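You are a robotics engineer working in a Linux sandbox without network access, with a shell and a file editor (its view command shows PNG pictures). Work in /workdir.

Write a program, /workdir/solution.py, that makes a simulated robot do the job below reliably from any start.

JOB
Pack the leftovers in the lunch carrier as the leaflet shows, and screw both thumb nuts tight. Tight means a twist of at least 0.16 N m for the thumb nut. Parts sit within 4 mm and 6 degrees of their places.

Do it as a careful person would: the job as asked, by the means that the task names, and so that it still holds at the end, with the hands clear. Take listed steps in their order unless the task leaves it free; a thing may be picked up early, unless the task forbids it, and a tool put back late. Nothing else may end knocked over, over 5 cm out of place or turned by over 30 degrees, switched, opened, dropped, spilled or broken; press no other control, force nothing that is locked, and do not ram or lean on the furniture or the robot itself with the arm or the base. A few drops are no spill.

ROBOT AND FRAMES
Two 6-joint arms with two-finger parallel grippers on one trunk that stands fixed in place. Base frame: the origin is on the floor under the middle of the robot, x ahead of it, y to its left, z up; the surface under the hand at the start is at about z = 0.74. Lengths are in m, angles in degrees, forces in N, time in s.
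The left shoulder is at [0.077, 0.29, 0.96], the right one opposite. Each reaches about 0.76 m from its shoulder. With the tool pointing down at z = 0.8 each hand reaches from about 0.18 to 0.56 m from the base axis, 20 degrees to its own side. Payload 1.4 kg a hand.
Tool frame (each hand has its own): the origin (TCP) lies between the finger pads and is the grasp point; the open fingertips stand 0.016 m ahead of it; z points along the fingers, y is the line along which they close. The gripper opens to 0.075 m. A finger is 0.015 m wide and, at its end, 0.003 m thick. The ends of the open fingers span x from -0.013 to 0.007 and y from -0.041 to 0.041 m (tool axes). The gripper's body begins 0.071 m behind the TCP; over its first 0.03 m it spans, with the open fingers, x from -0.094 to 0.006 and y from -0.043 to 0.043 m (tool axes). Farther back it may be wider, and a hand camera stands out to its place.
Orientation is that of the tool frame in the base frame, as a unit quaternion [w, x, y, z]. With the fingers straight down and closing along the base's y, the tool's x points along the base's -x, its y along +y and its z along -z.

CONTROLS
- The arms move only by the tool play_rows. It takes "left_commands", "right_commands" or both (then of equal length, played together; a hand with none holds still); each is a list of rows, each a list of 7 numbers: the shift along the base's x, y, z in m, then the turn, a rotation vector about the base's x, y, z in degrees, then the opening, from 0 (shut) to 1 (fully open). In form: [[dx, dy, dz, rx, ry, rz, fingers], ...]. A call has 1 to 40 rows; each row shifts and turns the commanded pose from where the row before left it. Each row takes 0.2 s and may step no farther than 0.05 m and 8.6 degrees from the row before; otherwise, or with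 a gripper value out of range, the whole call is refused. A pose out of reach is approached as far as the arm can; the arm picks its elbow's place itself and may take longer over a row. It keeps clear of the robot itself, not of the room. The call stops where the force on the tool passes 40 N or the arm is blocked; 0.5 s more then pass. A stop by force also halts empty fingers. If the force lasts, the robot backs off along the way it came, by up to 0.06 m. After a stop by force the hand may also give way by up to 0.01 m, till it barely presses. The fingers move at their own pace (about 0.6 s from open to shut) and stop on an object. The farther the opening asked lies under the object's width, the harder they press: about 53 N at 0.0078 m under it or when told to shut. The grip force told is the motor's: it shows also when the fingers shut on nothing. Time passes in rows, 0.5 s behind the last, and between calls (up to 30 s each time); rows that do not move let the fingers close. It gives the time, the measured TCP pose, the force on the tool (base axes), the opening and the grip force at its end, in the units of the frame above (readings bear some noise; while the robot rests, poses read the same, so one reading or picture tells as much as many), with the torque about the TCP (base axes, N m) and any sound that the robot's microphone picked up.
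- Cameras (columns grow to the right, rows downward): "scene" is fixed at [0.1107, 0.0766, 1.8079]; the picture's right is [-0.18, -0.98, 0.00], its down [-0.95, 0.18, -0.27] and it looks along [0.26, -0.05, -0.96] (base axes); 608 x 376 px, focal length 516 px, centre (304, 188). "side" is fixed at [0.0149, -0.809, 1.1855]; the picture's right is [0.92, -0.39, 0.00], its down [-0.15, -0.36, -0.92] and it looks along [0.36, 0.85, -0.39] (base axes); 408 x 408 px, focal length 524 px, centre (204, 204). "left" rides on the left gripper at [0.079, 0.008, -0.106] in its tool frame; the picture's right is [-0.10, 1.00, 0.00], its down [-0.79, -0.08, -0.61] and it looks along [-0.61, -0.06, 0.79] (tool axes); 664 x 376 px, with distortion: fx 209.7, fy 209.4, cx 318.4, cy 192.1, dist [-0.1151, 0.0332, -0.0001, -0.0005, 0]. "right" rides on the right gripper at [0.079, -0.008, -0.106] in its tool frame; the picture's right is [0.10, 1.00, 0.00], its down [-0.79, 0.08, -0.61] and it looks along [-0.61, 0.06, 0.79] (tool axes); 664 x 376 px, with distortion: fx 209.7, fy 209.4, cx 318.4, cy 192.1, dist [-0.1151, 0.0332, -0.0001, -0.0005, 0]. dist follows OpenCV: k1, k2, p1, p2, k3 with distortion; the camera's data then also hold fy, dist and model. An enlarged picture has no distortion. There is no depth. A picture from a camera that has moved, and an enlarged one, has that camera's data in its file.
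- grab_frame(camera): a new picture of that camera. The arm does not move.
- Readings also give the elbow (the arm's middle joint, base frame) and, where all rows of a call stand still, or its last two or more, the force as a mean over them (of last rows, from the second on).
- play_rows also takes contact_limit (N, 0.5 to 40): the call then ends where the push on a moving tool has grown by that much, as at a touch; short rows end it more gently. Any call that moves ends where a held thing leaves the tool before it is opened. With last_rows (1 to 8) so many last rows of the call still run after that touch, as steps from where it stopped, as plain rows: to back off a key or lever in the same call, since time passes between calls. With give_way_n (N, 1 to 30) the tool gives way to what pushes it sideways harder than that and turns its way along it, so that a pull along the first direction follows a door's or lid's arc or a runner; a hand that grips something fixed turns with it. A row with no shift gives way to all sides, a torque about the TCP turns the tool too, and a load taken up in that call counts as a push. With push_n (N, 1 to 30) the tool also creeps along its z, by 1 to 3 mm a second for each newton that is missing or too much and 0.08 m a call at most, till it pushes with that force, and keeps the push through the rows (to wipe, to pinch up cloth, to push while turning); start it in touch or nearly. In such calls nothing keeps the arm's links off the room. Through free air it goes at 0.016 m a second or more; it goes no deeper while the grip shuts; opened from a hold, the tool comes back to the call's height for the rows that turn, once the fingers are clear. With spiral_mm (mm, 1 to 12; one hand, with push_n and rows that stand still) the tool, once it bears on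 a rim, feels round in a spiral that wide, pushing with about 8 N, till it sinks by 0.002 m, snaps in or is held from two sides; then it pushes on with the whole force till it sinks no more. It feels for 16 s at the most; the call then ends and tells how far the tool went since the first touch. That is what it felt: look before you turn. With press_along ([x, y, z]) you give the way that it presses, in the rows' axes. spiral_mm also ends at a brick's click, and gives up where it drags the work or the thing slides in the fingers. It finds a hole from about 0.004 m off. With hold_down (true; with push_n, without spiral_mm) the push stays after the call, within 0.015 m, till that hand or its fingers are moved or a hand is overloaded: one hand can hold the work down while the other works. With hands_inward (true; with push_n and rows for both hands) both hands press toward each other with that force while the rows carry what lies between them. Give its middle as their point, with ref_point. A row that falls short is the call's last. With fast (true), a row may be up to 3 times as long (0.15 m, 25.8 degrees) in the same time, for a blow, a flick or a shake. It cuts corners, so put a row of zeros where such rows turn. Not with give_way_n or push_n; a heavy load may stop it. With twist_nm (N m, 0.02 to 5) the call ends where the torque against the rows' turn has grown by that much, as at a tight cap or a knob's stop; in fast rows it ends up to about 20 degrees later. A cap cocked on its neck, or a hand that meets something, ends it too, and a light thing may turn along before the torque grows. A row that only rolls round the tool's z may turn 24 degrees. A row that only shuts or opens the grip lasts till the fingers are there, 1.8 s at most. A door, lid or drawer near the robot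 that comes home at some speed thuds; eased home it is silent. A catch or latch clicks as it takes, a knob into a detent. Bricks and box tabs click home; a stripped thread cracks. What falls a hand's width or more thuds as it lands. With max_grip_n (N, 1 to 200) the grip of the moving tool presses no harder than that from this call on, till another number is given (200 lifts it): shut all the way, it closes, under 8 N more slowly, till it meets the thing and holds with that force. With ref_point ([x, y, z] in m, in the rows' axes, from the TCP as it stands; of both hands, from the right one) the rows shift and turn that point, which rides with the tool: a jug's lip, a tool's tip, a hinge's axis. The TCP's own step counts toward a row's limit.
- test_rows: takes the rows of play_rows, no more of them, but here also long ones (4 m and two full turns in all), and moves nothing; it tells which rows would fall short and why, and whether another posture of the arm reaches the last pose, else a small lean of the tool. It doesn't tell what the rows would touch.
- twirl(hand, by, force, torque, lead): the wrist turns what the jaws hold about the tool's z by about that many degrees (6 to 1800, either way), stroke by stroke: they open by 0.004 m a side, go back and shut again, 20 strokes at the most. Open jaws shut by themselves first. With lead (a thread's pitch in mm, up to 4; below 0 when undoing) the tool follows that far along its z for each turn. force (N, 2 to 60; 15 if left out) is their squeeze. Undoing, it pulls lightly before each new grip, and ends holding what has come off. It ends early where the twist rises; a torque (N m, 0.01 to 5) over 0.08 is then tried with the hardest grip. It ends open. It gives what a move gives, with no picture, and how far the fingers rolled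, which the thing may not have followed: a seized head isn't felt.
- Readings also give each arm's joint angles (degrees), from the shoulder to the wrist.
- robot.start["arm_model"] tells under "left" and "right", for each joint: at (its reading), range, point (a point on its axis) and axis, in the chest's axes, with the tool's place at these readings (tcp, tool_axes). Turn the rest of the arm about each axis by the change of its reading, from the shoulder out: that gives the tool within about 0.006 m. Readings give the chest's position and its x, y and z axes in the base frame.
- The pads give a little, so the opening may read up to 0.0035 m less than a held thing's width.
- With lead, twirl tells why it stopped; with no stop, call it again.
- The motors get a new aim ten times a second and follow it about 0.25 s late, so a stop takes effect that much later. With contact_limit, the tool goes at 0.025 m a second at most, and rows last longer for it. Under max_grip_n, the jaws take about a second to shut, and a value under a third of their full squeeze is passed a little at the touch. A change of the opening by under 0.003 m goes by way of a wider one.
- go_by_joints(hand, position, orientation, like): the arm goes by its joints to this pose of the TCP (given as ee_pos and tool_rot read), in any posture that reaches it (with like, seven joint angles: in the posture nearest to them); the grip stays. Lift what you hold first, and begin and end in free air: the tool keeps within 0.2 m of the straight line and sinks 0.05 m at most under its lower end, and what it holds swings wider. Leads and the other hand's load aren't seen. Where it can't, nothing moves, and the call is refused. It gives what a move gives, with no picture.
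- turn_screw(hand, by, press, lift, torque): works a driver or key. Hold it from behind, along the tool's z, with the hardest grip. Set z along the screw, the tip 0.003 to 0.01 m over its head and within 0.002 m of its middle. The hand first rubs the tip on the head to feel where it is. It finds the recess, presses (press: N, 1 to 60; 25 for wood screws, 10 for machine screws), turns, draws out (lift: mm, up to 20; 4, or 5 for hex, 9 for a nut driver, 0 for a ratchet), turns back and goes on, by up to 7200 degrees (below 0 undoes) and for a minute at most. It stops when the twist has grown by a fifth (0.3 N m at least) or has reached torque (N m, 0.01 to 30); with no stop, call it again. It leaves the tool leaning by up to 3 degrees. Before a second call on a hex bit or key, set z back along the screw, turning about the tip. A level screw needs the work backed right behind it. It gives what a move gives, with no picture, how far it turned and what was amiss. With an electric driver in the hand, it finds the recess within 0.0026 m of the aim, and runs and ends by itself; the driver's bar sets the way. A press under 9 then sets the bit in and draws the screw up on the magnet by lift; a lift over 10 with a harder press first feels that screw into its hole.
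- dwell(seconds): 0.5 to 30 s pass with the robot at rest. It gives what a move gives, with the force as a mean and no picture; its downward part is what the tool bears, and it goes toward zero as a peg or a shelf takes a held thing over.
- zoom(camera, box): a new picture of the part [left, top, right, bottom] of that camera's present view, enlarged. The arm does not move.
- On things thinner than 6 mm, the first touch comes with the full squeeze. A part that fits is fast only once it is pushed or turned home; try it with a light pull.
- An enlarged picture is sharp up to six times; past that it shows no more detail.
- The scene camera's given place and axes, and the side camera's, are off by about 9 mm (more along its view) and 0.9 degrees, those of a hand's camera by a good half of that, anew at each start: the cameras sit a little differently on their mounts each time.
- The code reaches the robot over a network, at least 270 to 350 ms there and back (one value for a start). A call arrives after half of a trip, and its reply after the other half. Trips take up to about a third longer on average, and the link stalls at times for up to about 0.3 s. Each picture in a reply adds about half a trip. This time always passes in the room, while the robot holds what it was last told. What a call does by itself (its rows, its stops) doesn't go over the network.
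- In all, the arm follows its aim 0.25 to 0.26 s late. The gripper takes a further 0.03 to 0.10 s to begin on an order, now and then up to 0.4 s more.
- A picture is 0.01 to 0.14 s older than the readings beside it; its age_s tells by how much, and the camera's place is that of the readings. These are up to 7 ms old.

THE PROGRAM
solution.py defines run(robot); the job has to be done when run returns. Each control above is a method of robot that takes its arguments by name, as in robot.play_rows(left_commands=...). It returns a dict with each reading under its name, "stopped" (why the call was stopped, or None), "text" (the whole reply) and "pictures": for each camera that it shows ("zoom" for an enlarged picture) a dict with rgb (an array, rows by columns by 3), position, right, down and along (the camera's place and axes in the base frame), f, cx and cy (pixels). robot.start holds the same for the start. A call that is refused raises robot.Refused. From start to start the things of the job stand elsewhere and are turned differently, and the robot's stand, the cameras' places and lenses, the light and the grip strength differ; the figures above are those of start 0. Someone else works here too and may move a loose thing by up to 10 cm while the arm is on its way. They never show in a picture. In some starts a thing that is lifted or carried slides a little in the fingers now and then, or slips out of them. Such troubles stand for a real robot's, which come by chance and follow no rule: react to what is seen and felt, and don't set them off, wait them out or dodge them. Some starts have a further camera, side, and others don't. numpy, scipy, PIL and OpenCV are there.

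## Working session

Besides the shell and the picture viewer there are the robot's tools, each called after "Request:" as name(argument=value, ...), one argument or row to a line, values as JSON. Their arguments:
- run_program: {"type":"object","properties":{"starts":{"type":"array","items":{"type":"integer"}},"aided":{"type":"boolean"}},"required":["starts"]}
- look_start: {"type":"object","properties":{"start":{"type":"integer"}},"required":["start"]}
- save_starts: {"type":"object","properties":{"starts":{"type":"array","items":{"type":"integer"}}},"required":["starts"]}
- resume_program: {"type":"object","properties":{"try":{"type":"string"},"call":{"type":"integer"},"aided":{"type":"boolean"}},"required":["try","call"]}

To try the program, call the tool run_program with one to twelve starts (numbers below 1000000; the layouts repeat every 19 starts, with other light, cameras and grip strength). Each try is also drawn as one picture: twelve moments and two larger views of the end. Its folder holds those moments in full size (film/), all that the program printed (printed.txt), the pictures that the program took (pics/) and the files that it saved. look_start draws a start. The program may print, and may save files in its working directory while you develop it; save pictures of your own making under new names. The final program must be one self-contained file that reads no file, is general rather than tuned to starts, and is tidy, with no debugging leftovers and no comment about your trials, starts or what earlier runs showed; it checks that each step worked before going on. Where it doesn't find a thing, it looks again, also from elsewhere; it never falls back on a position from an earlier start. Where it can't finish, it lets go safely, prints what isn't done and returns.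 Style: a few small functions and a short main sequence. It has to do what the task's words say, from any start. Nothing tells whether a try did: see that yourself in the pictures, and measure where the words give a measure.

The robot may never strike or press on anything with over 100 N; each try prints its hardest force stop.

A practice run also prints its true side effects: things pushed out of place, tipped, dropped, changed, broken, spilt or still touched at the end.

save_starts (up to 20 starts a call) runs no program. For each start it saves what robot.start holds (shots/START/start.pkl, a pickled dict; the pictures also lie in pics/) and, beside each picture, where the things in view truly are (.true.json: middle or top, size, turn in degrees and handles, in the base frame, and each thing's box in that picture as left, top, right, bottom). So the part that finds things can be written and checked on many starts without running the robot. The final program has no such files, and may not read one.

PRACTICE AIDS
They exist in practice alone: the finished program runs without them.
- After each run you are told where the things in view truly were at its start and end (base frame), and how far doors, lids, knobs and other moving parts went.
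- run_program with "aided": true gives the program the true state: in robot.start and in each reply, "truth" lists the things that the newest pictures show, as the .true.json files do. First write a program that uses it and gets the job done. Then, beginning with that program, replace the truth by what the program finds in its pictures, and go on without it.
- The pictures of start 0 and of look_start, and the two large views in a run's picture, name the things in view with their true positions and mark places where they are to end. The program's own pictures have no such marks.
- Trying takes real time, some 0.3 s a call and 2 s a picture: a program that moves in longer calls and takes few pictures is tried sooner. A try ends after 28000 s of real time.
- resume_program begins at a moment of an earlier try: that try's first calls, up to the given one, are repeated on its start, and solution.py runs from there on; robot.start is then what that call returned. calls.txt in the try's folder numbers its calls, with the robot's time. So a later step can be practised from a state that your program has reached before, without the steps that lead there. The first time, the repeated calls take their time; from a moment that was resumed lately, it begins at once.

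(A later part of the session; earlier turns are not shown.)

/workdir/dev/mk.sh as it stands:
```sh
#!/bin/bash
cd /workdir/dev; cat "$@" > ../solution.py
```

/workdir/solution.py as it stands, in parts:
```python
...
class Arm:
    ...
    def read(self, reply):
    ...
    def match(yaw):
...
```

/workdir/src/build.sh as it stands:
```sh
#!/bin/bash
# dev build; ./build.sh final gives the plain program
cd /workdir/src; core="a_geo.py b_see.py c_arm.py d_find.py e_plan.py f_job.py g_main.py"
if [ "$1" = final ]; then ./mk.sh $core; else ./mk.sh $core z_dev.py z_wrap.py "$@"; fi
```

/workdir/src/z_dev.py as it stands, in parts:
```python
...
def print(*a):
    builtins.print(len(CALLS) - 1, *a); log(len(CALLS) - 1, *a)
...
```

```bash
cd /workdir; sed -n 900,1304p solution.py
```

```text
class Job(World):
    def __init__(self, robot):
        super().__init__()
        self.robot = robot
        self.arms = [Arm(self, robot, hand) for hand in ('left', 'right')]
        self.scene = Camera(self, robot, 'scene')
        kinds = RED, YELLOW, GREEN, COVER, LID, LID, FRAME, NUT, NUT
        self.bodies = [Node(self, None, UNSEEN, ON_TABLE, kind) for kind in kinds]
        self.frame, self.leaflet, self.table = self.bodies[6], UNSEEN[:3, 3], None
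        self.homes, self.seats, self.packed, self.fallen = {}, {}, [], []
        self.random, self.waver = np.random.default_rng(0), 0

    def carrier(self):
        return [self.frame] + [body for body in self.bodies if body.parent is self.frame]

    def room(self, points):
        """How far the points stay from the leaflet and from the robot's trunk."""
        x, y, z = (points - self.leaflet).T
        leaflet = np.max([0.23 * z - x, np.abs(y) - 0.21, z - 0.3], axis=0) - 0.006
        return min(leaflet.min(), np.maximum(points[:, 0] - 0.18, points[:, 2] - 0.85).min())

    def make_way(self, arm=None):
        for other in self.arms:
            if other is not arm:
                other.park()

    def track(self, picture, bodies, doubts):
        """Whether the bodies are seen, when the first has moved a little or else somewhat more."""
        for level, least in enumerate((0.6, doubts[2] - self.waver / 8)):
            bodies[0].forget(1, doubts[level])
            if bodies[0].parent is self.frame:
                self.frame.forget(1, RESTING[level])
            if self.observe(picture, bodies, least=least) >= least:
                return True
        return False

    def find_carrier(self, pictures):
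        """Whether the partly packed frame is seen, where it was or elsewhere."""
        before = self.frame.pose()
        if self.track(pictures[1], self.carrier(), RESTING):
            return True
        found = not locate(self, pictures, [self.frame])
        if found and self.frame.pose()[:, 0] @ before[:, 0] < 0:
            self.frame.attach(None, self.frame.pose() @ spin(np.pi), spread([4, 4, 0.2], [0.1, 0.1, 3]))
        return found

    def survey(self):
        """Finds what lies on the table: from above, and what is missing then with the hand cameras."""
        self.make_way()
        pictures = [self.scene.shoot(box([0.25, 0.64], [y - 0.22, y + 0.22], [TABLE])) for y in (-0.3, 0.03, 0.36)]
        loose = [body for body in self.bodies if not body.parent]
        if len(self.carrier()) > 1 and self.find_carrier(pictures):
            loose.remove(self.frame)
        missing = locate(self, pictures, loose)
        for arm in self.arms:
            for y, heading, lean in VIEWS:
                if missing or arm.finger_views < 2:
                    arm.move(arm.nearest(grip_at([0.36, arm.side * y, CLEAR], arm.side * heading, lean)))
                    missing = self.look_round(arm, missing)
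            arm.park()
            if not arm.finger_views:
                raise Trouble(f'the {arm.hand} fingers are not to be seen')
        if self.frame in missing:
            raise Trouble('the frame is not to be seen')
        if self.table is None:
            points = np.vstack([extent(body) for body in self.bodies if body not in missing])[:, :2]
            self.leaflet = find_leaflet(self.scene.shoot(), self.frame.pose())
            self.table = points.min(0), points.max(0)

    def look_round(self, arm, missing):
        """Learns the errors of the arm from the bodies that its camera shows, and seeks the missing ones."""
        if arm.finger_views < 2:
            arm.find_fingers()
        picture, eye = arm.shoot(), arm.camera.pose()[:3, 3]
        known = [body for body in self.bodies if body not in missing]
        for body in sorted(known, key=lambda b: -len(self.visible(b, picture)) / norm(b.pose()[:3, 3] - eye)):
            self.observe(picture, [body], least=0.45)
        return locate(self, [picture], missing)

    def see(self, arm, body, doubts, with_carrier=False):
        """Looks at the body with the hand camera, and at the carrier if the body is on it or about to be."""
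        if body is arm.load and not arm.holds(body):
            raise Trouble(f'the {body} slipped')
        others = [b for b in self.carrier() if b is not body and (with_carrier or body.parent is self.frame)]
        picture = arm.shoot([body] + others)
        if not self.track(picture, [body], doubts):
            raise Trouble(f'the {body} is not where it was')
        if body.parent is self.frame:
            self.observe(picture, others, least=0.45)
        elif others and not self.track(picture, others, RESTING):
            raise Trouble('the frame is not where it was')

    def hover(self, arm, body, grip):
        self.make_way(arm)
        arm.opening = body.kind.opening
        arm.travel(raised(body.pose() @ grip, HOVER))
        arm.settle(raised(body.pose() @ grip, HOVER), 0.006, 0.15)

    def approach(self, arm, body, grip, doubts):
        """Brings the open fingers round the body."""
        self.hover(arm, body, grip)
        self.see(arm, body, doubts)
        arm.settle(raised(body.pose() @ grip, 0.024), 0.002, 0.15)
        self.see(arm, body, doubts)
        arm.move(body.pose() @ grip, 0.03, quiver=True)

    def pick(self, arm, body, grip):
        self.approach(arm, body, grip, HELD if body.parent else LYING)
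        arm.grip(0)
        if not arm.holds(body):
            raise Trouble(f'the fingers missed the {body}')
        if not body.parent:
            self.homes[body] = body.pose()
        body.attach(arm.tool, inv(arm.tool.pose()) @ body.pose(), spread(3, 5))
        arm.load = body
        arm.move(raised(arm.tool.pose(), 0.03), 0.05)
        self.see(arm, body, HELD)

    def carry(self, arm, body, goal):
        """Takes the held body over everything else to a stop above the goal."""
        tool = goal @ inv(body.offset())
        top = max(extent(other)[:, 2].max() for other in self.bodies if other is not body)
        arm.travel(tool, tool[2, 3] - goal[2, 3] + top + 0.018)

    def set_down(self, arm, body, goal, parent=None):
        arm.move(raised(goal, -0.002) @ inv(body.offset()), 0.025, quiver=True, borne=False)
        arm.grip(body.kind.opening)
        arm.load = None
        body.attach(parent, inv(parent.pose()) @ goal if parent else goal, spread(0, 0))
        arm.move(arm.nearest(raised(arm.tool.pose(), HOVER)), 0.08)

    def put_on_seat(self, arm, body):
        self.set_down(arm, body, self.frame.pose() @ self.seats[body], self.frame)
        self.see(arm, body, RELEASED)

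    def put_on_table(self, arm, body, goal):
        self.carry(arm, body, goal)
        arm.settle(raised(goal, 0.015) @ inv(body.offset()), 0.004, 0.12)
        self.see(arm, body, HELD)
        self.set_down(arm, body, goal)

    def shift(self, body, places):
        """Moves the body to the first of the places that a hand can take it to; tells whether there was one."""
        ways = ways_to_take(self.arms, body)
        for place in itertools.islice(places, 25):
            if plan := choose(ways, body, place, 0.05):
                arm, grip, turn = plan
                self.pick(arm, body, grip)
                self.put_on_table(arm, body, place @ turn)
                self.see(arm, body, RELEASED)
                return True
        return False

    def free_places(self, body, carrier_place, near):
        """Places on the table that are clear of the other bodies and of the carrier's, the nearest to a pose first."""
        others = [b for b in self.bodies if b is not body]
        carrier = Node(World(), None, carrier_place, spread(0, 0), FRAME)
        size = body.solids[0].radius[0]
        spots = box(*(np.arange(low + size, high - size, 0.015) for low, high in zip(*self.table)), [TABLE])
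        for spot in sorted(spots, key=lambda spot: norm(spot - near[:3, 3])):
            place = pose(spot, [0, 0, yaw_of(near)])
            if gap(body.kind, place, others + [carrier]) > berth(body) + 0.003 and self.room(spot[None]) > size + 0.03:
                yield place

    def in_the_way(self, place):
        return [body for body in self.bodies if body is not self.frame and gap(FRAME, place, [body]) < berth(body)]

    def fetch_frame(self):
        """Brings the empty frame to where both arms work well, unless it stands there."""
        if len(self.carrier()) > 1 or comfort(self.arms, self.frame.pose()) > 20 * DEG:
            return
        front, back = self.table[0][0] + 0.05, self.leaflet[0] - 0.085
        spots = box(np.arange(front, back, 0.01), np.arange(-0.04, 0.061, 0.01), [TABLE])
        places = [T for T in (pose(spot, [0, 0, -np.pi / 2]) for spot in spots) if comfort(self.arms, T) > 26 * DEG]
        here = self.frame.pose()
        places.sort(key=lambda T: len(self.in_the_way(T)) + norm((T - here)[:2, 3]) - comfort(self.arms, T) / 2)
        for place in places:
            blocking = self.in_the_way(place)
            if all(next(self.free_places(body, place, body.pose()), None) is not None for body in blocking):
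                cleared = all(self.shift(body, self.free_places(body, place, body.pose())) for body in blocking)
                if cleared and self.shift(self.frame, [place]):
                    return
        raise Trouble('there is no room for the frame')

    def miss(self, body, seat):
        """How far the body is off a seat in the frame: sideways (tilt and turn count too) and in height."""
        error = inv(self.frame.pose() @ seat) @ body.pose()
        return norm(error[:2, 3]) + 0.05 * norm(turn_of(error)[:2 if body.kind.round else 3]), error[2, 3]

    def align(self, arm, body, seat, within):
        for _ in range(4):
            arm.settle(self.frame.pose() @ seat @ inv(body.offset()), within)
            self.see(arm, body, HELD, with_carrier=True)
            if self.miss(body, seat)[0] < within:
                return

    def lower(self, arm, body, seat, lead=(0, 0, 0)):
        """Lowers the held body toward a seat, aiming off it by the lead, and tells whether it got there."""
        error = arm.move(self.frame.pose() @ pose(lead) @ seat @ inv(body.offset()), 0.025, quiver=True)
        self.see(arm, body, HELD, with_carrier=True)
        aside, high = self.miss(body, seat)
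        arrived = aside < 0.006 and high < (0.003 if lead[2] else 0.006)
        if arrived and not any(lead):
            arm.learn(0.3 * error)
        return arrived

    def enter(self, arm, body, seat):
        """Gets the held body onto its rods, or a lid into its tier, and gives its height over the seat.

        Where it lands on an edge, it is lifted again and aimed against the way it slid."""
        mouth = LID_PLUG if body.kind is LID else ROD_TOP - seat[2, 3] - body.kind.ears
        height, lead = max(mouth - 0.014, 0), np.zeros(2)
        for _ in range(6):
            self.align(arm, body, pose([*lead, mouth + 0.007]) @ seat, 0.0015)
            if self.lower(arm, body, raised(seat, height), [*lead, 0 if height else -0.004]):
                return height
            slide = (inv(self.frame.pose()) @ body.pose() - seat)[:2, 3]
            lead += self.random.normal(0, 0.0005, 2) - 0.0013 * slide / norm(slide)
            arm.move(raised(arm.tool.pose(), 0.016), 0.03)
        raise Trouble(f'the {body} does not go in')

    def next_part(self, kind, seat):
        parts = [b for b in self.bodies if b.kind is kind and b not in self.packed and b.pose()[2, 3] > 0]
        if not parts:
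            raise Trouble(f'the {kind.name} is not to be seen')
        return min(parts, key=lambda body: norm((body.pose() - self.frame.pose() @ seat)[:3, 3]))

    def make_room(self, body):
        """Moves the nearest neighbour of the body away from it."""
        others = [b for b in self.bodies if b is not body and b not in self.carrier()]
        for other in sorted(others, key=lambda b: gap(body.kind, body.pose(), [b]))[:1]:
            places = self.free_places(other, self.frame.pose(), other.pose())
            self.shift(other, (place for place in places if gap(other.kind, place, [body]) > 0.07))

    def inspect(self, nut):
        """Looks from close by, and at a slant, how a fallen nut lies."""
        place = pose([*apply(nut.pose(), NUT_MIDDLE)[:2], TABLE])
        nut.attach(None, place, ON_TABLE)
        if not (ways := ways_to_take(self.arms, nut)):
            raise Trouble('no hand gets at the nut')
        _, _, arm, grip, turn = max(ways, key=lambda way: way[0] - 0.1 * abs(way[1] - 2))
        self.hover(arm, nut, spin(turn) @ grip)
        if not (fits := list(nut_poses(arm.shoot([nut]), place))):
            raise Trouble('the nut is not where it was')
        nut.attach(None, max(fits, key=lambda fit: fit[0])[1], spread(3, 2))

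    def stand_up(self, nut):
        """Tips a fallen nut back till it stands upright."""
        for _ in range(4):
            self.inspect(nut)
            if nut.pose()[2, 2] > 0.95:
                return
            near = pose([0.42, np.copysign(0.25, nut.pose()[1, 3]), TABLE])
            arm, grip, goal = choose_tipping(self.arms, nut, next(self.free_places(nut, self.frame.pose(), near), near))
            self.pick(arm, nut, grip)
            self.put_on_table(arm, nut, goal)
        raise Trouble('the nut does not stand up')

    def plan(self, body, seat):
        """An arm, grip and turn that take the body to the seat, if need be by way of another place on the table."""
        def best(slack):
            return choose(ways_to_take(self.arms, body), body, self.frame.pose() @ seat, slack)

        if not ways_to_take(self.arms, body):
            self.make_room(body)
        if not best(0.15):
            self.shift(body, self.free_places(body, self.frame.pose(), pose([-0.12, 0, 0]) @ self.frame.pose() @ seat))
        if plan := best(1):
            return plan
        raise Trouble(f'no hand can take the {body} to the frame')

    def bring(self, body, seat):
        arm, grip, turn = self.plan(body, seat)
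        self.pick(arm, body, grip)
        seat = self.seats[body] = seat @ turn
        above = raised(seat, ABOVE_RODS - seat[2, 3])
        self.carry(arm, body, self.frame.pose() @ above)
        self.align(arm, body, above, 0.003)
        height = self.enter(arm, body, seat)
        while height > 0.005:
            height = max(height - 0.055, 0.005)
            if not self.lower(arm, body, raised(seat, height)):
                raise Trouble(f'the {body} sticks on the rods')
        self.put_on_seat(arm, body)

    def sits(self, body):
        aside, high = self.miss(body, self.seats.get(body, UNSEEN))
        return aside < 0.005 and -0.007 < high < 0.003

    def pack(self, kind, seat):
        """Takes a part of this kind to its seat in the frame."""
        self.fetch_frame()
        body = self.next_part(kind, seat)
        if not self.sits(body):
            if kind is NUT and any(fallen.kind is NUT for fallen in self.fallen):
                self.stand_up(body)
            self.bring(body, seat)
        if not self.sits(body):
            raise Trouble(f'the {body} does not sit right')
        body.attach(self.frame, seat, spread([0.2, 0.2, 1], 0.2) if kind is NUT else spread(0.8, [0.4, 0.4, 0.8]))
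        self.packed.append(body)

    def play_of(self, nut):
        """The gap between the nut and the cover's ear."""
        cover = next(body for body in self.packed if body.kind is COVER)
        return (inv(cover.pose()) @ nut.pose())[2, 3] - 0.0052

    def strain(self, arm, nut, room):
        """Turns the held nut on in small steps; tells whether it bears well over the asked twist."""
        grip, twists = inv(nut.pose()) @ arm.tool.pose(), []
        for angle in np.arange(0, min(room, 24), 1.2):
            arm.swing([nut.pose() @ spin(-a * DEG) @ grip for a in (angle, angle + 1.2)], 0, rest=8, max_grip_n=200)
            twists.append(arm.twist - np.median(arm.idle_twists or [0.15]))
            if twists[-1] > 2.6 * TIGHT or sum(twist > 1.8 * TIGHT for twist in twists) == 4:
                return True
        return False

    def stroke(self, arm, nut, grips):
        """Turns the nut by up to a quarter turn and goes back; tells whether it is tight."""
        def reached():
            return min(range(2, len(grips)), key=lambda i: norm(nut.pose() @ grips[i] - arm.tool.pose()))

        loose = self.play_of(nut) > 0.0005
        tools = [raised(nut.pose() @ grip, -0.001) for grip in grips[::1 + loose]]
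        free = arm.swing(tools, 0, max_grip_n=35, twist_nm=2 * TIGHT)
        if not arm.holds(nut):
            raise Trouble('the fingers missed the nut')
        if free and loose:
            arm.idle_twists.append(arm.twist)
        tight = not free and self.strain(arm, nut, 90 - STEP * reached())
        nut.local = raised(nut.local, -PITCH * STEP * reached() / 360)
        arm.swing([nut.pose() @ grip for grip in grips[reached() // 2 * 2::-2]], NUT.opening)
        arm.learn(0.5 * (arm.reach(nut.pose() @ grips[0]) - arm.links.q))
        if not free:
            self.frame.forget(1, spread([3, 3, 0], [0, 0, 4]))
            self.see(arm, nut, ON_ROD)
        return tight

    def screw(self, number, play=-1):
        """Turns a nut till it is tight, or has no more than this play."""
        nut = [body for body in self.packed if body.kind is NUT][number]
        arm, grips = choose_stroke(self.arms, nut)
        for count in range(1, 81):
            if norm((nut.pose() @ grips[0] - arm.tool.pose())[:3, 3]) > 0.011:
                self.approach(arm, nut, grips[0], ON_ROD)
            if self.play_of(nut) < play or self.stroke(arm, nut, grips):
                break
            if count % 4 == 0:
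                self.see(arm, nut, ON_ROD)
        else:
            raise Trouble('the nut does not get tight')
        self.see(arm, nut, ON_ROD)
        arm.move(arm.nearest(raised(arm.tool.pose(), HOVER)), 0.08)
        if self.play_of(nut) > max(play, 0) + 0.002:
            raise Trouble('the nut is not down on the cover')

    def put_back(self, arm, body):
        """Leaves the held body on its seat if it is there, or else where it was taken from."""
        if self.sits(body):
            return self.put_on_seat(arm, body)
        self.carry(arm, body, self.homes[body])
        arm.settle(raised(self.homes[body], 0.015) @ inv(body.offset()), 0.004, 0.12)
        self.set_down(arm, body, self.homes[body])

    def let_go(self):
        """Puts down what a hand still holds, and takes the hands away."""
        for arm in self.arms:
            for _ in range(3):
                if arm.load and arm.holds(arm.load):
                    with suppress(Trouble):
                        self.put_back(arm, arm.load)
            if arm.load:
                arm.load.attach(None, arm.load.pose(), ON_TABLE)
                self.fallen.append(arm.load)
                arm.load = None
            if arm.opening == 0:
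                arm.grip(min(arm.width + 0.018, 0.075))
        self.make_way()

    def attempt(self, step, *arguments):
        """Does a step; after a trouble it lets go, looks at everything anew and tries again with other grips."""
        for tries, self.waver in enumerate((0, 0, 0.2, 0.4, 0.5, 0.6, 0.6)):
            try:
                if tries:
                    self.let_go()
                    self.survey()
                step(*arguments)
                return True
            except (Trouble, self.robot.Refused) as trouble:
                print('Trouble:', trouble)
        return False
def run(robot):
    job = Job(robot)
    steps = [('finding the parts', job.survey)]
    steps += [(f'packing the {kind.name}', job.pack, kind, pose([0, 0, height])) for kind, height in STACK]
    steps += [('putting on a nut', job.pack, NUT, pose([x, 0, THREAD_START])) for x in (-ROD_X, ROD_X)]
    steps += [('running nut 1 down', job.screw, 0, SNUG)]
    steps += [(f'tightening nut {number + 1}', job.screw, number) for number in (1, 0, 1)]
    while steps and job.attempt(*steps[0][1:]):
        del steps[0]
    with suppress(Trouble, robot.Refused):
        job.let_go()
    print('Not done: ' + ', '.join(step[0] for step in steps) if steps else 'Done.')
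```

```bash
cd /workdir/src; cat mk.sh; echo ----; head -5 g_main.py; echo ----; tail -5 f_job.py; grep -n -B3 "^def run" /workdir/final_030.py; python -m pyflakes /workdir/solution.py 2>&1 | head; python -m pycodestyle --max-line-length=120 /workdir/solution.py 2>&1 | head
```

```text
#!/bin/bash
cd /workdir/src; cat "$@" > ../solution.py; python3 -c "import ast;ast.parse(open('/workdir/solution.py').read())"
----
def run(robot):
    job = Job(robot)
    steps = [('finding the parts', job.survey)]
    steps += [(f'packing the {kind.name}', job.pack, kind, pose([0, 0, height])) for kind, height in STACK]
    steps += [('putting on a nut', job.pack, NUT, pose([x, 0, THREAD_START])) for x in (-ROD_X, ROD_X)]
----
                step(*arguments)
                return True
            except (Trouble, self.robot.Refused) as trouble:
                print('Trouble:', trouble)
        return False
1215-            except (Trouble, self.robot.Refused) as trouble:
1216-                print('Trouble:', trouble)
1217-        return False
1218:def run(robot):
python3.13: No module named pyflakes
python3.13: No module named pycodestyle
```

```bash
cd /workdir/src; printf '\n\n' >> f_job.py; ./build.sh final; grep -n -B4 "^def run" ../solution.py
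python - <<'E'
import ast,re
src=open('/workdir/solution.py').read()
t=ast.parse(src)
names=set()
for n in ast.walk(t):
    if isinstance(n,(ast.FunctionDef,ast.ClassDef)): names.add(n.name)
for n in t.body:
    if isinstance(n,ast.Assign):
        for x in ast.walk(n):
            if isinstance(x,ast.Name) and isinstance(x.ctx,ast.Store): names.add(x.id)
    if isinstance(n,(ast.Import,ast.ImportFrom)):
        for a in n.names: names.add(a.asname or a.name)
for n in sorted(names):
    if len(re.findall(r'\b'+re.escape(n)+r'\b',src))<2: print('unused',n)
L=src.split('\n')
for i,l in enumerate(L):
    if re.match(r'(def|class|@) ?',l) and i>1 and not L[i-1].startswith('@') and not (L[i-1]=='' and (L[i-2]=='' or L[i-2].startswith('#'))): print('spacing',i+1,l)
E
cp ../solution.py ../final_035.py
```

```text
1291-                print('Trouble:', trouble)
1292-        return False
1293-
1294-
1295:def run(robot):
unused __str__
unused run
```

Request:
run_program(
  starts=[212,213,214,215,216,217,218,219,220,221,222,223],
)

```text
start 212: the program ran to its end; ended at 1545 s after 475 calls; force stops 0; side effects: none; picture: runs/035_start212/film.png
truly, at the start (base frame, m): carrier frame middle [0.514, 0.09, 0.821], turned -90.0 degrees; fried rice tier middle [0.518, 0.449, 0.762], turned -19.0 degrees; chicken tier middle [0.527, 0.288, 0.762], turned -89.0 degrees; broccoli tier middle [0.394, 0.252, 0.762], turned -96.0 degrees; inner lid middle [0.386, -0.035, 0.747], turned -93.0 degrees; inner lid middle [0.497, -0.272, 0.747], turned 105.0 degrees; carrier cover middle [0.532, -0.088, 0.762], turned -86.0 degrees; thumb nut middle [0.392, 0.406, 0.748], turned -94.0 degrees; thumb nut middle [0.405, -0.162, 0.748], turned -19.0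 degrees; carrier leaflet middle [0.658, 0.09, 0.888], turned -90.0 degrees
truly, at the end (base frame, m): carrier frame middle [0.429, 0.009, 0.821], turned -100.0 degrees; fried rice tier middle [0.429, 0.009, 0.771], turned -100.0 degrees; chicken tier middle [0.428, 0.009, 0.817], turned -100.0 degrees; broccoli tier middle [0.429, 0.009, 0.862], turned -100.0 degrees; inner lid middle [0.429, 0.008, 0.788], turned -59.0 degrees; inner lid middle [0.427, 0.01, 0.833], turned 110.0 degrees; carrier cover middle [0.428, 0.009, 0.906], turned -100.0 degrees; thumb nut middle [0.439, 0.068, 0.896], turned -67.0 degrees; thumb nut middle [0.418, -0.05, 0.897], turned 60.0 degrees; window log middle [0.384, -0.66, 0.754], turned -92.0 degrees; short log middle [0.454, -0.53, 0.754], turned -3.0 degrees; door log middle [0.444, -0.66, 0.754], turned -87.0 degrees; window log middle [0.509, -0.66, 0.754], turned -88.0 degrees
Done.

start 213: the program ran to its end; ended at 1559 s after 489 calls; force stops 0; side effects: none; picture: runs/035_start213/film.png
truly, at the start (base frame, m): carrier frame middle [0.464, -0.01, 0.821], turned -90.0 degrees; fried rice tier middle [0.412, 0.354, 0.762], turned 163.0 degrees; chicken tier middle [0.48, 0.165, 0.762], turned -86.0 degrees; broccoli tier middle [0.355, 0.191, 0.762], turned -98.0 degrees; inner lid middle [0.34, -0.152, 0.747], turned -98.0 degrees; inner lid middle [0.407, -0.342, 0.747], turned -76.0 degrees; carrier cover middle [0.475, -0.182, 0.762], turned -86.0 degrees; thumb nut middle [0.379, -0.027, 0.748], turned 7.0 degrees; thumb nut middle [0.313, 0.032, 0.748], turned -45.0 degrees; carrier leaflet middle [0.616, -0.021, 0.888], turned -90.0 degrees
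truly, at the end (base frame, m): carrier frame middle [0.46, -0.013, 0.821], turned -100.0 degrees; fried rice tier middle [0.46, -0.012, 0.771], turned 81.0 degrees; chicken tier middle [0.46, -0.013, 0.817], turned -100.0 degrees; broccoli tier middle [0.461, -0.013, 0.862], turned -100.0 degrees; inner lid middle [0.46, -0.013, 0.788], turned -77.0 degrees; inner lid middle [0.459, -0.014, 0.833], turned -40.0 degrees; carrier cover middle [0.46, -0.013, 0.906], turned -100.0 degrees; thumb nut middle [0.47, 0.046, 0.897], turned -92.0 degrees; thumb nut middle [0.45, -0.072, 0.896], turned 6.0 degrees; short log middle [0.404, -0.63, 0.754], turned -3.0 degrees; window log middle [0.334, -0.76, 0.754], turned -92.0 degrees; door log middle [0.394, -0.76, 0.754], turned -87.0 degrees; window log middle [0.459, -0.76, 0.754], turned -88.0 degrees
Done.

start 214: the program ran to its end; ended at 1770 s after 547 calls; force stops 0; side effects: none; picture: runs/035_start214/film.png
truly, at the start (base frame, m): carrier frame middle [0.464, -0.01, 0.821], turned -90.0 degrees; fried rice tier middle [0.558, 0.354, 0.762], turned -44.0 degrees; chicken tier middle [0.482, 0.165, 0.762], turned -88.0 degrees; broccoli tier middle [0.357, 0.187, 0.762], turned -83.0 degrees; inner lid middle [0.339, -0.138, 0.747], turned -94.0 degrees; inner lid middle [0.415, -0.36, 0.747], turned 118.0 degrees; carrier cover middle [0.475, -0.211, 0.762], turned -90.0 degrees; thumb nut middle [0.347, -0.045, 0.748], turned 107.0 degrees; thumb nut middle [0.297, 0.017, 0.748], turned 169.0 degrees; carrier leaflet middle [0.608, -0.01, 0.888], turned -90.0 degrees
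truly, at the end (base frame, m): carrier frame middle [0.461, -0.012, 0.821], turned -99.0 degrees; fried rice tier middle [0.462, -0.012, 0.771], turned -99.0 degrees; chicken tier middle [0.462, -0.013, 0.817], turned -99.0 degrees; broccoli tier middle [0.462, -0.012, 0.862], turned -99.0 degrees; inner lid middle [0.462, -0.011, 0.788], turned -73.0 degrees; inner lid middle [0.463, -0.012, 0.833], turned 140.0 degrees; carrier cover middle [0.462, -0.013, 0.906], turned -99.0 degrees; thumb nut middle [0.47, 0.047, 0.897], turned 83.0 degrees; thumb nut middle [0.452, -0.072, 0.896], turned -152.0 degrees; short log middle [0.404, -0.63, 0.754], turned -3.0 degrees; window log middle [0.334, -0.76, 0.754], turned -92.0 degrees; door log middle [0.394, -0.76, 0.754], turned -87.0 degrees; window log middle [0.459, -0.76, 0.754], turned -88.0 degrees
Trouble: the left arm does not reach
Trouble: the nut does not go in
Done.

start 215: the program ran to its end; ended at 1799 s after 562 calls; force stops 0; side effects: none; picture: runs/035_start215/film.png
truly, at the start (base frame, m): carrier frame middle [0.514, -0.01, 0.821], turned -90.0 degrees; fried rice tier middle [0.566, 0.338, 0.762], turned 12.0 degrees; chicken tier middle [0.529, 0.182, 0.762], turned -96.0 degrees; broccoli tier middle [0.396, 0.161, 0.762], turned -98.0 degrees; inner lid middle [0.391, -0.198, 0.747], turned -103.0 degrees; inner lid middle [0.406, -0.378, 0.747], turned 88.0 degrees; carrier cover middle [0.528, -0.193, 0.762], turned -86.0 degrees; thumb nut middle [0.359, 0.023, 0.748], turned -106.0 degrees; thumb nut middle [0.406, 0.01, 0.748], turned 103.0 degrees; carrier leaflet middle [0.658, -0.01, 0.888], turned -90.0 degrees
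truly, at the end (base frame, m): carrier frame middle [0.512, -0.007, 0.821], turned -98.0 degrees; fried rice tier middle [0.512, -0.008, 0.771], turned -98.0 degrees; chicken tier middle [0.513, -0.008, 0.817], turned -98.0 degrees; broccoli tier middle [0.512, -0.007, 0.862], turned -98.0 degrees; inner lid middle [0.512, -0.009, 0.788], turned -85.0 degrees; inner lid middle [0.513, -0.007, 0.833], turned 140.0 degrees; carrier cover middle [0.512, -0.008, 0.906], turned -98.0 degrees; thumb nut middle [0.521, 0.052, 0.896], turned -60.0 degrees; thumb nut middle [0.504, -0.067, 0.897], turned 92.0 degrees; short log middle [0.454, -0.63, 0.754], turned -3.0 degrees; window log middle [0.384, -0.76, 0.754], turned -92.0 degrees; door log middle [0.444, -0.76, 0.754], turned -87.0 degrees
Trouble: the right arm was stopped: stopped in row 1 (right hand): the held thing left the tool; the commanded pose is now the measured one
Trouble: the left arm was stopped: stopped in row 26 (left hand): the held thing left the tool; the commanded pose is now the measured one
Done.

start 216: the program ran to its end; ended at 1413 s after 441 calls; force stops 0; side effects: none; picture: runs/035_start216/film.png
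truly, at the start (base frame, m): carrier frame middle [0.493, 0.05, 0.821], turned -90.0 degrees; fried rice tier middle [0.471, 0.408, 0.762], turned 163.0 degrees; chicken tier middle [0.53, 0.244, 0.762], turned -91.0 degrees; broccoli tier middle [0.379, 0.226, 0.762], turned -168.0 degrees; inner lid middle [0.381, -0.164, 0.747], turned 140.0 degrees; inner lid middle [0.395, -0.336, 0.747], turned -128.0 degrees; carrier cover middle [0.521, -0.139, 0.762], turned -85.0 degrees; thumb nut middle [0.359, 0.054, 0.748], turned -28.0 degrees; thumb nut middle [0.38, -0.032, 0.748], turned 34.0 degrees; carrier leaflet middle [0.658, 0.04, 0.888], turned -90.0 degrees
truly, at the end (base frame, m): carrier frame middle [0.47, 0.022, 0.821], turned -102.0 degrees; fried rice tier middle [0.471, 0.021, 0.771], turned 78.0 degrees; chicken tier middle [0.47, 0.022, 0.817], turned -102.0 degrees; broccoli tier middle [0.47, 0.022, 0.862], turned 78.0 degrees; inner lid middle [0.47, 0.022, 0.788], turned 174.0 degrees; inner lid middle [0.47, 0.021, 0.833], turned -96.0 degrees; carrier cover middle [0.47, 0.021, 0.906], turned -102.0 degrees; thumb nut middle [0.483, 0.08, 0.896], turned 88.0 degrees; thumb nut middle [0.458, -0.037, 0.897], turned 41.0 degrees; window log middle [0.384, -0.71, 0.754], turned -92.0 degrees; short log middle [0.454, -0.58, 0.754], turned -3.0 degrees; door log middle [0.444, -0.71, 0.754], turned -87.0 degrees
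Done.

start 217: the program ran to its end; ended at 1402 s after 419 calls; force stops 0; side effects: none; picture: runs/035_start217/film.png
truly, at the start (base frame, m): carrier frame middle [0.464, -0.01, 0.821], turned -90.0 degrees; fried rice tier middle [0.491, 0.37, 0.762], turned -25.0 degrees; chicken tier middle [0.485, 0.164, 0.762], turned -91.0 degrees; broccoli tier middle [0.349, 0.171, 0.762], turned -99.0 degrees; inner lid middle [0.345, -0.161, 0.747], turned -80.0 degrees; inner lid middle [0.497, -0.375, 0.747], turned 76.0 degrees; carrier cover middle [0.474, -0.18, 0.762], turned -90.0 degrees; thumb nut middle [0.321, 0.053, 0.748], turned -35.0 degrees; thumb nut middle [0.358, -0.044, 0.748], turned -30.0 degrees; carrier leaflet middle [0.611, 0.061, 0.888], turned -90.0 degrees
truly, at the end (base frame, m): carrier frame middle [0.462, -0.007, 0.821], turned -98.0 degrees; fried rice tier middle [0.462, -0.006, 0.771], turned -98.0 degrees; chicken tier middle [0.462, -0.007, 0.817], turned -98.0 degrees; broccoli tier middle [0.461, -0.006, 0.862], turned -98.0 degrees; inner lid middle [0.462, -0.007, 0.788], turned -178.0 degrees; inner lid middle [0.462, -0.008, 0.833], turned 83.0 degrees; carrier cover middle [0.462, -0.007, 0.906], turned -98.0 degrees; thumb nut middle [0.47, 0.053, 0.896], turned 34.0 degrees; thumb nut middle [0.453, -0.066, 0.897], turned -68.0 degrees; short log middle [0.404, -0.63, 0.754], turned -3.0 degrees; window log middle [0.334, -0.76, 0.754], turned -92.0 degrees; door log middle [0.394, -0.76, 0.754], turned -87.0 degrees; window log middle [0.459, -0.76, 0.754], turned -88.0 degrees
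Done.

start 218: the program ran to its end; ended at 1699 s after 522 calls; force stops 0; side effects: none; picture: runs/035_start218/film.png
truly, at the start (base frame, m): carrier frame middle [0.521, -0.01, 0.821], turned -87.0 degrees; fried rice tier middle [0.5, 0.369, 0.762], turned 180.0 degrees; chicken tier middle [0.529, 0.175, 0.762], turned -85.0 degrees; broccoli tier middle [0.389, 0.162, 0.762], turned -99.0 degrees; inner lid middle [0.377, -0.135, 0.747], turned 92.0 degrees; inner lid middle [0.444, -0.397, 0.747], turned -49.0 degrees; carrier cover middle [0.532, -0.221, 0.762], turned -89.0 degrees; thumb nut middle [0.382, 0.058, 0.748], turned 176.0 degrees; thumb nut middle [0.418, -0.018, 0.748], turned 60.0 degrees; carrier leaflet middle [0.663, -0.039, 0.888], turned -89.0 degrees
truly, at the end (base frame, m): carrier frame middle [0.485, 0.011, 0.821], turned -98.0 degrees; fried rice tier middle [0.485, 0.011, 0.771], turned 82.0 degrees; chicken tier middle [0.484, 0.01, 0.817], turned -98.0 degrees; broccoli tier middle [0.484, 0.011, 0.862], turned -98.0 degrees; inner lid middle [0.485, 0.012, 0.788], turned 113.0 degrees; inner lid middle [0.484, 0.009, 0.833], turned -43.0 degrees; carrier cover middle [0.484, 0.011, 0.906], turned -98.0 degrees; thumb nut middle [0.493, 0.07, 0.896], turned -57.0 degrees; thumb nut middle [0.476, -0.048, 0.897], turned -31.0 degrees; short log middle [0.454, -0.63, 0.754], turned -3.0 degrees; window log middle [0.384, -0.76, 0.754], turned -92.0 degrees; door log middle [0.444, -0.76, 0.754], turned -87.0 degrees
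Trouble: the red tier slipped
Done.

start 219: the program ran to its end; ended at 1526 s after 483 calls; force stops 0; side effects: none; picture: runs/035_start219/film.png
truly, at the start (base frame, m): carrier frame middle [0.46, 0.004, 0.821], turned -89.0 degrees; fried rice tier middle [0.515, 0.378, 0.762], turned 32.0 degrees; chicken tier middle [0.456, 0.208, 0.762], turned -87.0 degrees; broccoli tier middle [0.301, 0.25, 0.762], turned 93.0 degrees; inner lid middle [0.358, -0.155, 0.747], turned -93.0 degrees; inner lid middle [0.364, -0.353, 0.747], turned 2.0 degrees; carrier cover middle [0.482, -0.188, 0.762], turned -86.0 degrees; thumb nut middle [0.366, 0.403, 0.748], turned 49.0 degrees; thumb nut middle [0.302, -0.043, 0.748], turned 14.0 degrees; carrier leaflet middle [0.608, -0.01, 0.888], turned -90.0 degrees
truly, at the end (base frame, m): carrier frame middle [0.458, 0.008, 0.821], turned -97.0 degrees; fried rice tier middle [0.458, 0.008, 0.771], turned -97.0 degrees; chicken tier middle [0.457, 0.008, 0.817], turned -97.0 degrees; broccoli tier middle [0.458, 0.008, 0.862], turned 83.0 degrees; inner lid middle [0.457, 0.007, 0.788], turned -69.0 degrees; inner lid middle [0.457, 0.008, 0.833], turned 69.0 degrees; carrier cover middle [0.457, 0.007, 0.906], turned -97.0 degrees; thumb nut middle [0.465, 0.067, 0.896], turned 122.0 degrees; thumb nut middle [0.451, -0.052, 0.897], turned -43.0 degrees; short log middle [0.404, -0.63, 0.754], turned -3.0 degrees; window log middle [0.334, -0.76, 0.754], turned -92.0 degrees; door log middle [0.394, -0.76, 0.754], turned -87.0 degrees; window log middle [0.459, -0.76, 0.754], turned -88.0 degrees
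Trouble: the nut slipped
Trouble: the nut slipped
Trouble: the nut is not where it was
Done.

start 220: the program ran to its end; ended at 1723 s after 543 calls; force stops 0; side effects: none; picture: runs/035_start220/film.png
truly, at the start (base frame, m): carrier frame middle [0.526, 0.026, 0.821], turned -89.0 degrees; fried rice tier middle [0.456, 0.392, 0.762], turned 13.0 degrees; chicken tier middle [0.532, 0.215, 0.762], turned -88.0 degrees; broccoli tier middle [0.409, 0.225, 0.762], turned -93.0 degrees; inner lid middle [0.386, -0.066, 0.747], turned -82.0 degrees; inner lid middle [0.402, -0.241, 0.747], turned -84.0 degrees; carrier cover middle [0.529, -0.169, 0.762], turned 96.0 degrees; thumb nut middle [0.432, 0.043, 0.748], turned 62.0 degrees; thumb nut middle [0.412, 0.108, 0.748], turned 5.0 degrees; carrier leaflet middle [0.664, 0.041, 0.888], turned -91.0 degrees
truly, at the end (base frame, m): carrier frame middle [0.487, 0.006, 0.821], turned -108.0 degrees; fried rice tier middle [0.488, 0.006, 0.771], turned -108.0 degrees; chicken tier middle [0.488, 0.005, 0.817], turned -108.0 degrees; broccoli tier middle [0.488, 0.006, 0.862], turned -108.0 degrees; inner lid middle [0.489, 0.006, 0.788], turned -85.0 degrees; inner lid middle [0.488, 0.006, 0.833], turned -73.0 degrees; carrier cover middle [0.488, 0.005, 0.906], turned 72.0 degrees; thumb nut middle [0.469, -0.052, 0.896], turned 124.0 degrees; thumb nut middle [0.506, 0.063, 0.897], turned -116.0 degrees; window log middle [0.384, -0.71, 0.754], turned -92.0 degrees; short log middle [0.454, -0.58, 0.754], turned -3.0 degrees; door log middle [0.444, -0.71, 0.754], turned -87.0 degrees
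Trouble: the nut is not where it was
Done.

start 221: the program ran to its end; ended at 1657 s after 531 calls; force stops 0; side effects: none; picture: runs/035_start221/film.png
truly, at the start (base frame, m): carrier frame middle [0.464, 0.09, 0.821], turned -90.0 degrees; fried rice tier middle [0.478, 0.448, 0.762], turned 72.0 degrees; chicken tier middle [0.482, 0.265, 0.762], turned -88.0 degrees; broccoli tier middle [0.351, 0.277, 0.762], turned -98.0 degrees; inner lid middle [0.344, -0.087, 0.747], turned -88.0 degrees; inner lid middle [0.372, -0.285, 0.747], turned 105.0 degrees; carrier cover middle [0.472, -0.071, 0.762], turned -90.0 degrees; thumb nut middle [0.302, 0.166, 0.748], turned -65.0 degrees; thumb nut middle [0.604, -0.183, 0.748], turned 156.0 degrees; carrier leaflet middle [0.61, 0.086, 0.888], turned -90.0 degrees
truly, at the end (base frame, m): carrier frame middle [0.384, 0.052, 0.821], turned -106.0 degrees; fried rice tier middle [0.384, 0.051, 0.771], turned -107.0 degrees; chicken tier middle [0.384, 0.052, 0.817], turned -106.0 degrees; broccoli tier middle [0.384, 0.052, 0.862], turned 73.0 degrees; inner lid middle [0.384, 0.051, 0.788], turned -89.0 degrees; inner lid middle [0.384, 0.053, 0.833], turned 134.0 degrees; carrier cover middle [0.384, 0.052, 0.906], turned -106.0 degrees; thumb nut middle [0.367, -0.006, 0.897], turned -51.0 degrees; thumb nut middle [0.401, 0.109, 0.896], turned -156.0 degrees; window log middle [0.334, -0.66, 0.754], turned -92.0 degrees; short log middle [0.404, -0.53, 0.754], turned -3.0 degrees; door log middle [0.394, -0.66, 0.754], turned -87.0 degrees; window log middle [0.459, -0.66, 0.754], turned -88.0 degrees
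Trouble: the yellow tier is not where it was
Trouble: the right arm was stopped: stopped in row 1 (right hand): the held thing left the tool; the commanded pose is now the measured one
Done.

start 222: the program ran to its end; ended at 1587 s after 489 calls; force stops 0; side effects: none; picture: runs/035_start222/film.png
truly, at the start (base frame, m): carrier frame middle [0.474, 0.007, 0.821], turned -94.0 degrees; fried rice tier middle [0.56, 0.343, 0.762], turned 75.0 degrees; chicken tier middle [0.49, 0.175, 0.762], turned 90.0 degrees; broccoli tier middle [0.337, 0.193, 0.762], turned -105.0 degrees; inner lid middle [0.331, -0.209, 0.747], turned 107.0 degrees; inner lid middle [0.396, -0.355, 0.747], turned -153.0 degrees; carrier cover middle [0.462, -0.182, 0.762], turned -84.0 degrees; thumb nut middle [0.328, 0.072, 0.748], turned 132.0 degrees; thumb nut middle [0.315, -0.015, 0.748], turned 101.0 degrees; carrier leaflet middle [0.608, -0.01, 0.888], turned -90.0 degrees
truly, at the end (base frame, m): carrier frame middle [0.469, 0.01, 0.821], turned -105.0 degrees; fried rice tier middle [0.47, 0.01, 0.771], turned -105.0 degrees; chicken tier middle [0.469, 0.01, 0.817], turned 75.0 degrees; broccoli tier middle [0.469, 0.01, 0.862], turned -105.0 degrees; inner lid middle [0.47, 0.009, 0.788], turned 153.0 degrees; inner lid middle [0.469, 0.009, 0.833], turned -109.0 degrees; carrier cover middle [0.469, 0.009, 0.906], turned -105.0 degrees; thumb nut middle [0.484, 0.068, 0.896], turned 165.0 degrees; thumb nut middle [0.454, -0.048, 0.897], turned 41.0 degrees; short log middle [0.404, -0.63, 0.754], turned -3.0 degrees; window log middle [0.334, -0.76, 0.754], turned -92.0 degrees; door log middle [0.394, -0.76, 0.754], turned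 -87.0 degrees; window log middle [0.459, -0.76, 0.754], turned -88.0 degrees
Trouble: the red tier is not where it was
Done.

start 223: the program ran to its end; ended at 1495 s after 451 calls; force stops 0; side effects: none; picture: runs/035_start223/film.png
truly, at the start (base frame, m): carrier frame middle [0.464, -0.01, 0.821], turned -90.0 degrees; fried rice tier middle [0.414, 0.397, 0.762], turned -20.0 degrees; chicken tier middle [0.482, 0.173, 0.762], turned -93.0 degrees; broccoli tier middle [0.341, 0.164, 0.762], turned -94.0 degrees; inner lid middle [0.339, -0.158, 0.747], turned -89.0 degrees; inner lid middle [0.363, -0.28, 0.747], turned -91.0 degrees; carrier cover middle [0.479, -0.187, 0.762], turned -89.0 degrees; thumb nut middle [0.349, -0.013, 0.748], turned 38.0 degrees; thumb nut middle [0.426, 0.281, 0.748], turned 5.0 degrees; carrier leaflet middle [0.608, -0.01, 0.888], turned -90.0 degrees
truly, at the end (base frame, m): carrier frame middle [0.463, -0.01, 0.821], turned -98.0 degrees; fried rice tier middle [0.463, -0.01, 0.771], turned -98.0 degrees; chicken tier middle [0.462, -0.01, 0.817], turned -98.0 degrees; broccoli tier middle [0.462, -0.01, 0.862], turned -98.0 degrees; inner lid middle [0.463, -0.011, 0.788], turned -68.0 degrees; inner lid middle [0.462, -0.01, 0.833], turned -39.0 degrees; carrier cover middle [0.462, -0.011, 0.906], turned -98.0 degrees; thumb nut middle [0.454, -0.07, 0.897], turned 15.0 degrees; thumb nut middle [0.471, 0.049, 0.896], turned 41.0 degrees; short log middle [0.404, -0.63, 0.754], turned -3.0 degrees; window log middle [0.334, -0.76, 0.754], turned -92.0 degrees; door log middle [0.394, -0.76, 0.754], turned -87.0 degrees; window log middle [0.459, -0.76, 0.754], turned -88.0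 degrees
Trouble: the red tier is not where it was
Done.
```

View /workdir/runs/035_start212/film.png

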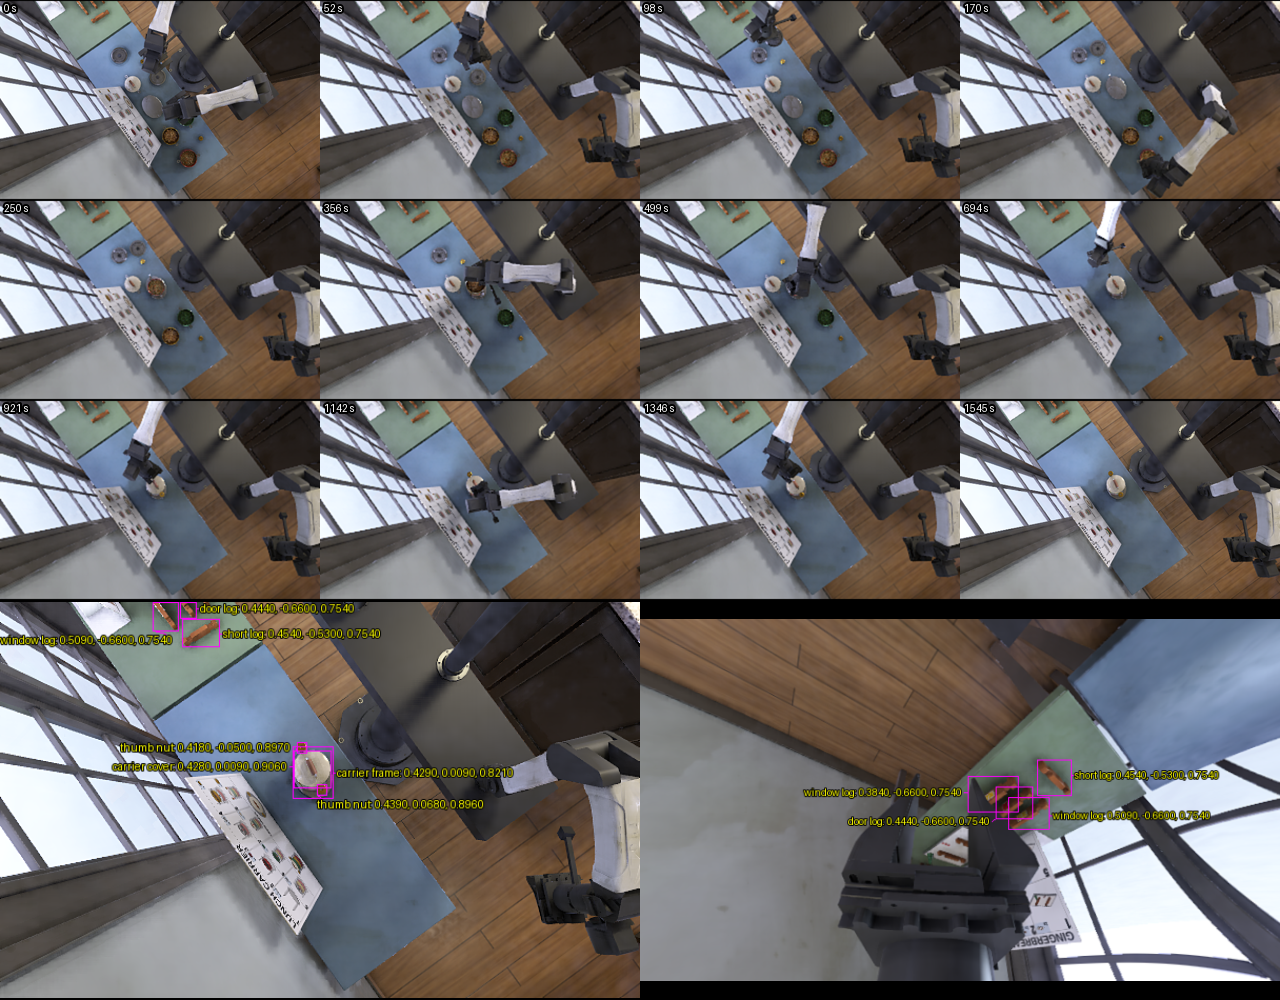

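```bash
cd /workdir/runs; ls 035_start212 035_start212/film; for s in 212 213 214 215 216 217 218 219 220 221 222 223; do echo "== $s"; cat 035_start$s/printed.txt | cut -c1-200; grep -i -n -E "thud|crack|click|snap|fell|drop" 035_start$s/calls.txt | cut -c1-200 | head -5; done; head -c 1500 035_start215/calls.txt
```

```text
035_start212:
calls.txt
film
film.png
pics
printed.txt
solution.py

035_start212/film:
00_0s.png
01_52s.png
02_98s.png
03_170s.png
04_250s.png
05_356s.png
06_499s.png
07_694s.png
08_921s.png
09_1142s.png
10_1346s.png
11_1545s.png
== 212
Done.
== 213
Done.
== 214
Trouble: the left arm does not reach
Trouble: the nut does not go in
Done.
== 215
Trouble: the right arm was stopped: stopped in row 1 (right hand): the held thing left the tool; the commanded pose is now the measured one
Trouble: the left arm was stopped: stopped in row 26 (left hand): the held thing left the tool; the commanded pose is now the measured one
Done.
== 216
Done.
== 217
Done.
== 218
Trouble: the red tier slipped
Done.
== 219
Trouble: the nut slipped
Trouble: the nut slipped
Trouble: the nut is not where it was
Done.
== 220
Trouble: the nut is not where it was
Done.
== 221
Trouble: the yellow tier is not where it was
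Trouble: the right arm was stopped: stopped in row 1 (right hand): the held thing left the tool; the commanded pose is now the measured one
Done.
== 222
Trouble: the red tier is not where it was
Done.
== 223
Trouble: the red tier is not where it was
Done.
1 5.0 s play_rows
2 9.6 s play_rows
3 10.0 s zoom
4 10.6 s zoom
5 11.2 s zoom
6 28.7 s play_rows
7 29.2 s zoom
8 30.3 s grab_frame
9 35.3 s play_rows
10 35.8 s zoom
11 36.7 s grab_frame
12 43.8 s play_rows
13 47.8 s play_rows
14 48.2 s zoom
15 49.2 s grab_frame
16 53.7 s play_rows
17 54.1 s zoom
18 55.1 s grab_frame
19 62.1 s play_rows
20 62.6 s grab_frame
21 68.9 s play_rows
22 73.2 s play_rows
23 73.7 s zoom
24 77.4 s play_rows
25 77.8 s zoom
26 82.4 s play_rows
27 84.0 s play_rows
28 86.1 s play_rows
29 86.5 s zoom
30 89.2 s play_rows
31 94.1 s play_rows
32 97.4 s play_rows
33 97.8 s zoom
34 101.9 s play_rows
35 105.3 s play_rows
36 108.6 s play_rows
37 109.0 s zoom
38 113.4 s play_rows
39 113.8 s zoom
40 116.3 s play_rows
41 119.6 s play_rows
42 122.9 s play_rows
43 123.4 s zoom
44 127.8 s play_rows
45 128.3 s zoom
46 130.8 s play_rows
47 134.3 s play_rows
48 137.6 s play_rows
49 141.0 s play_rows
50 144.3 s play_rows
51 144.9 s zoom
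52 148.6 s play_rows
53 151.9 s play_rows
54 155.3 s play_rows
55 158.6 s play_rows
56 159.0 s zoom
57 162.6 s play_rows
58 163.0 s zoom
59 167.5 s play_rows
60 167.9 s zoom
61 173.7 s play_rows
62 174.1 s zoom
63 179.8 s play_rows
64 180.2 s zoom
65 184.8 s play_rows
66 186.4 s play_rows
67 188.3 s play_rows
68 188.7 s zoom
69 198.4 s play_rows
70 205.7 s play_rows
71 210.4 s play_rows
72 214.8 s play_rows
73 215.2 s zoom
74 218.8 s play_rows
75 222.2 s play_rows
76 222.6 s zoom
77 227.1 s play_rows
78 228.6 s play_rows
79 230.5 s play_rows
```

```bash
cd /workdir; python - <<'E'
from PIL import Image
im=Image.open('runs/035_start212/film.png').crop((220,660,460,830)).resize((1200,850),Image.LANCZOS); im.save('dev/end212.png')
E
ls runs/035_start215/pics | wc -l; ls runs/035_start215/pics | tail -5
```

```text
292
613_zoom.png
620_zoom.json
620_zoom.png
621_zoom.json
621_zoom.png
```

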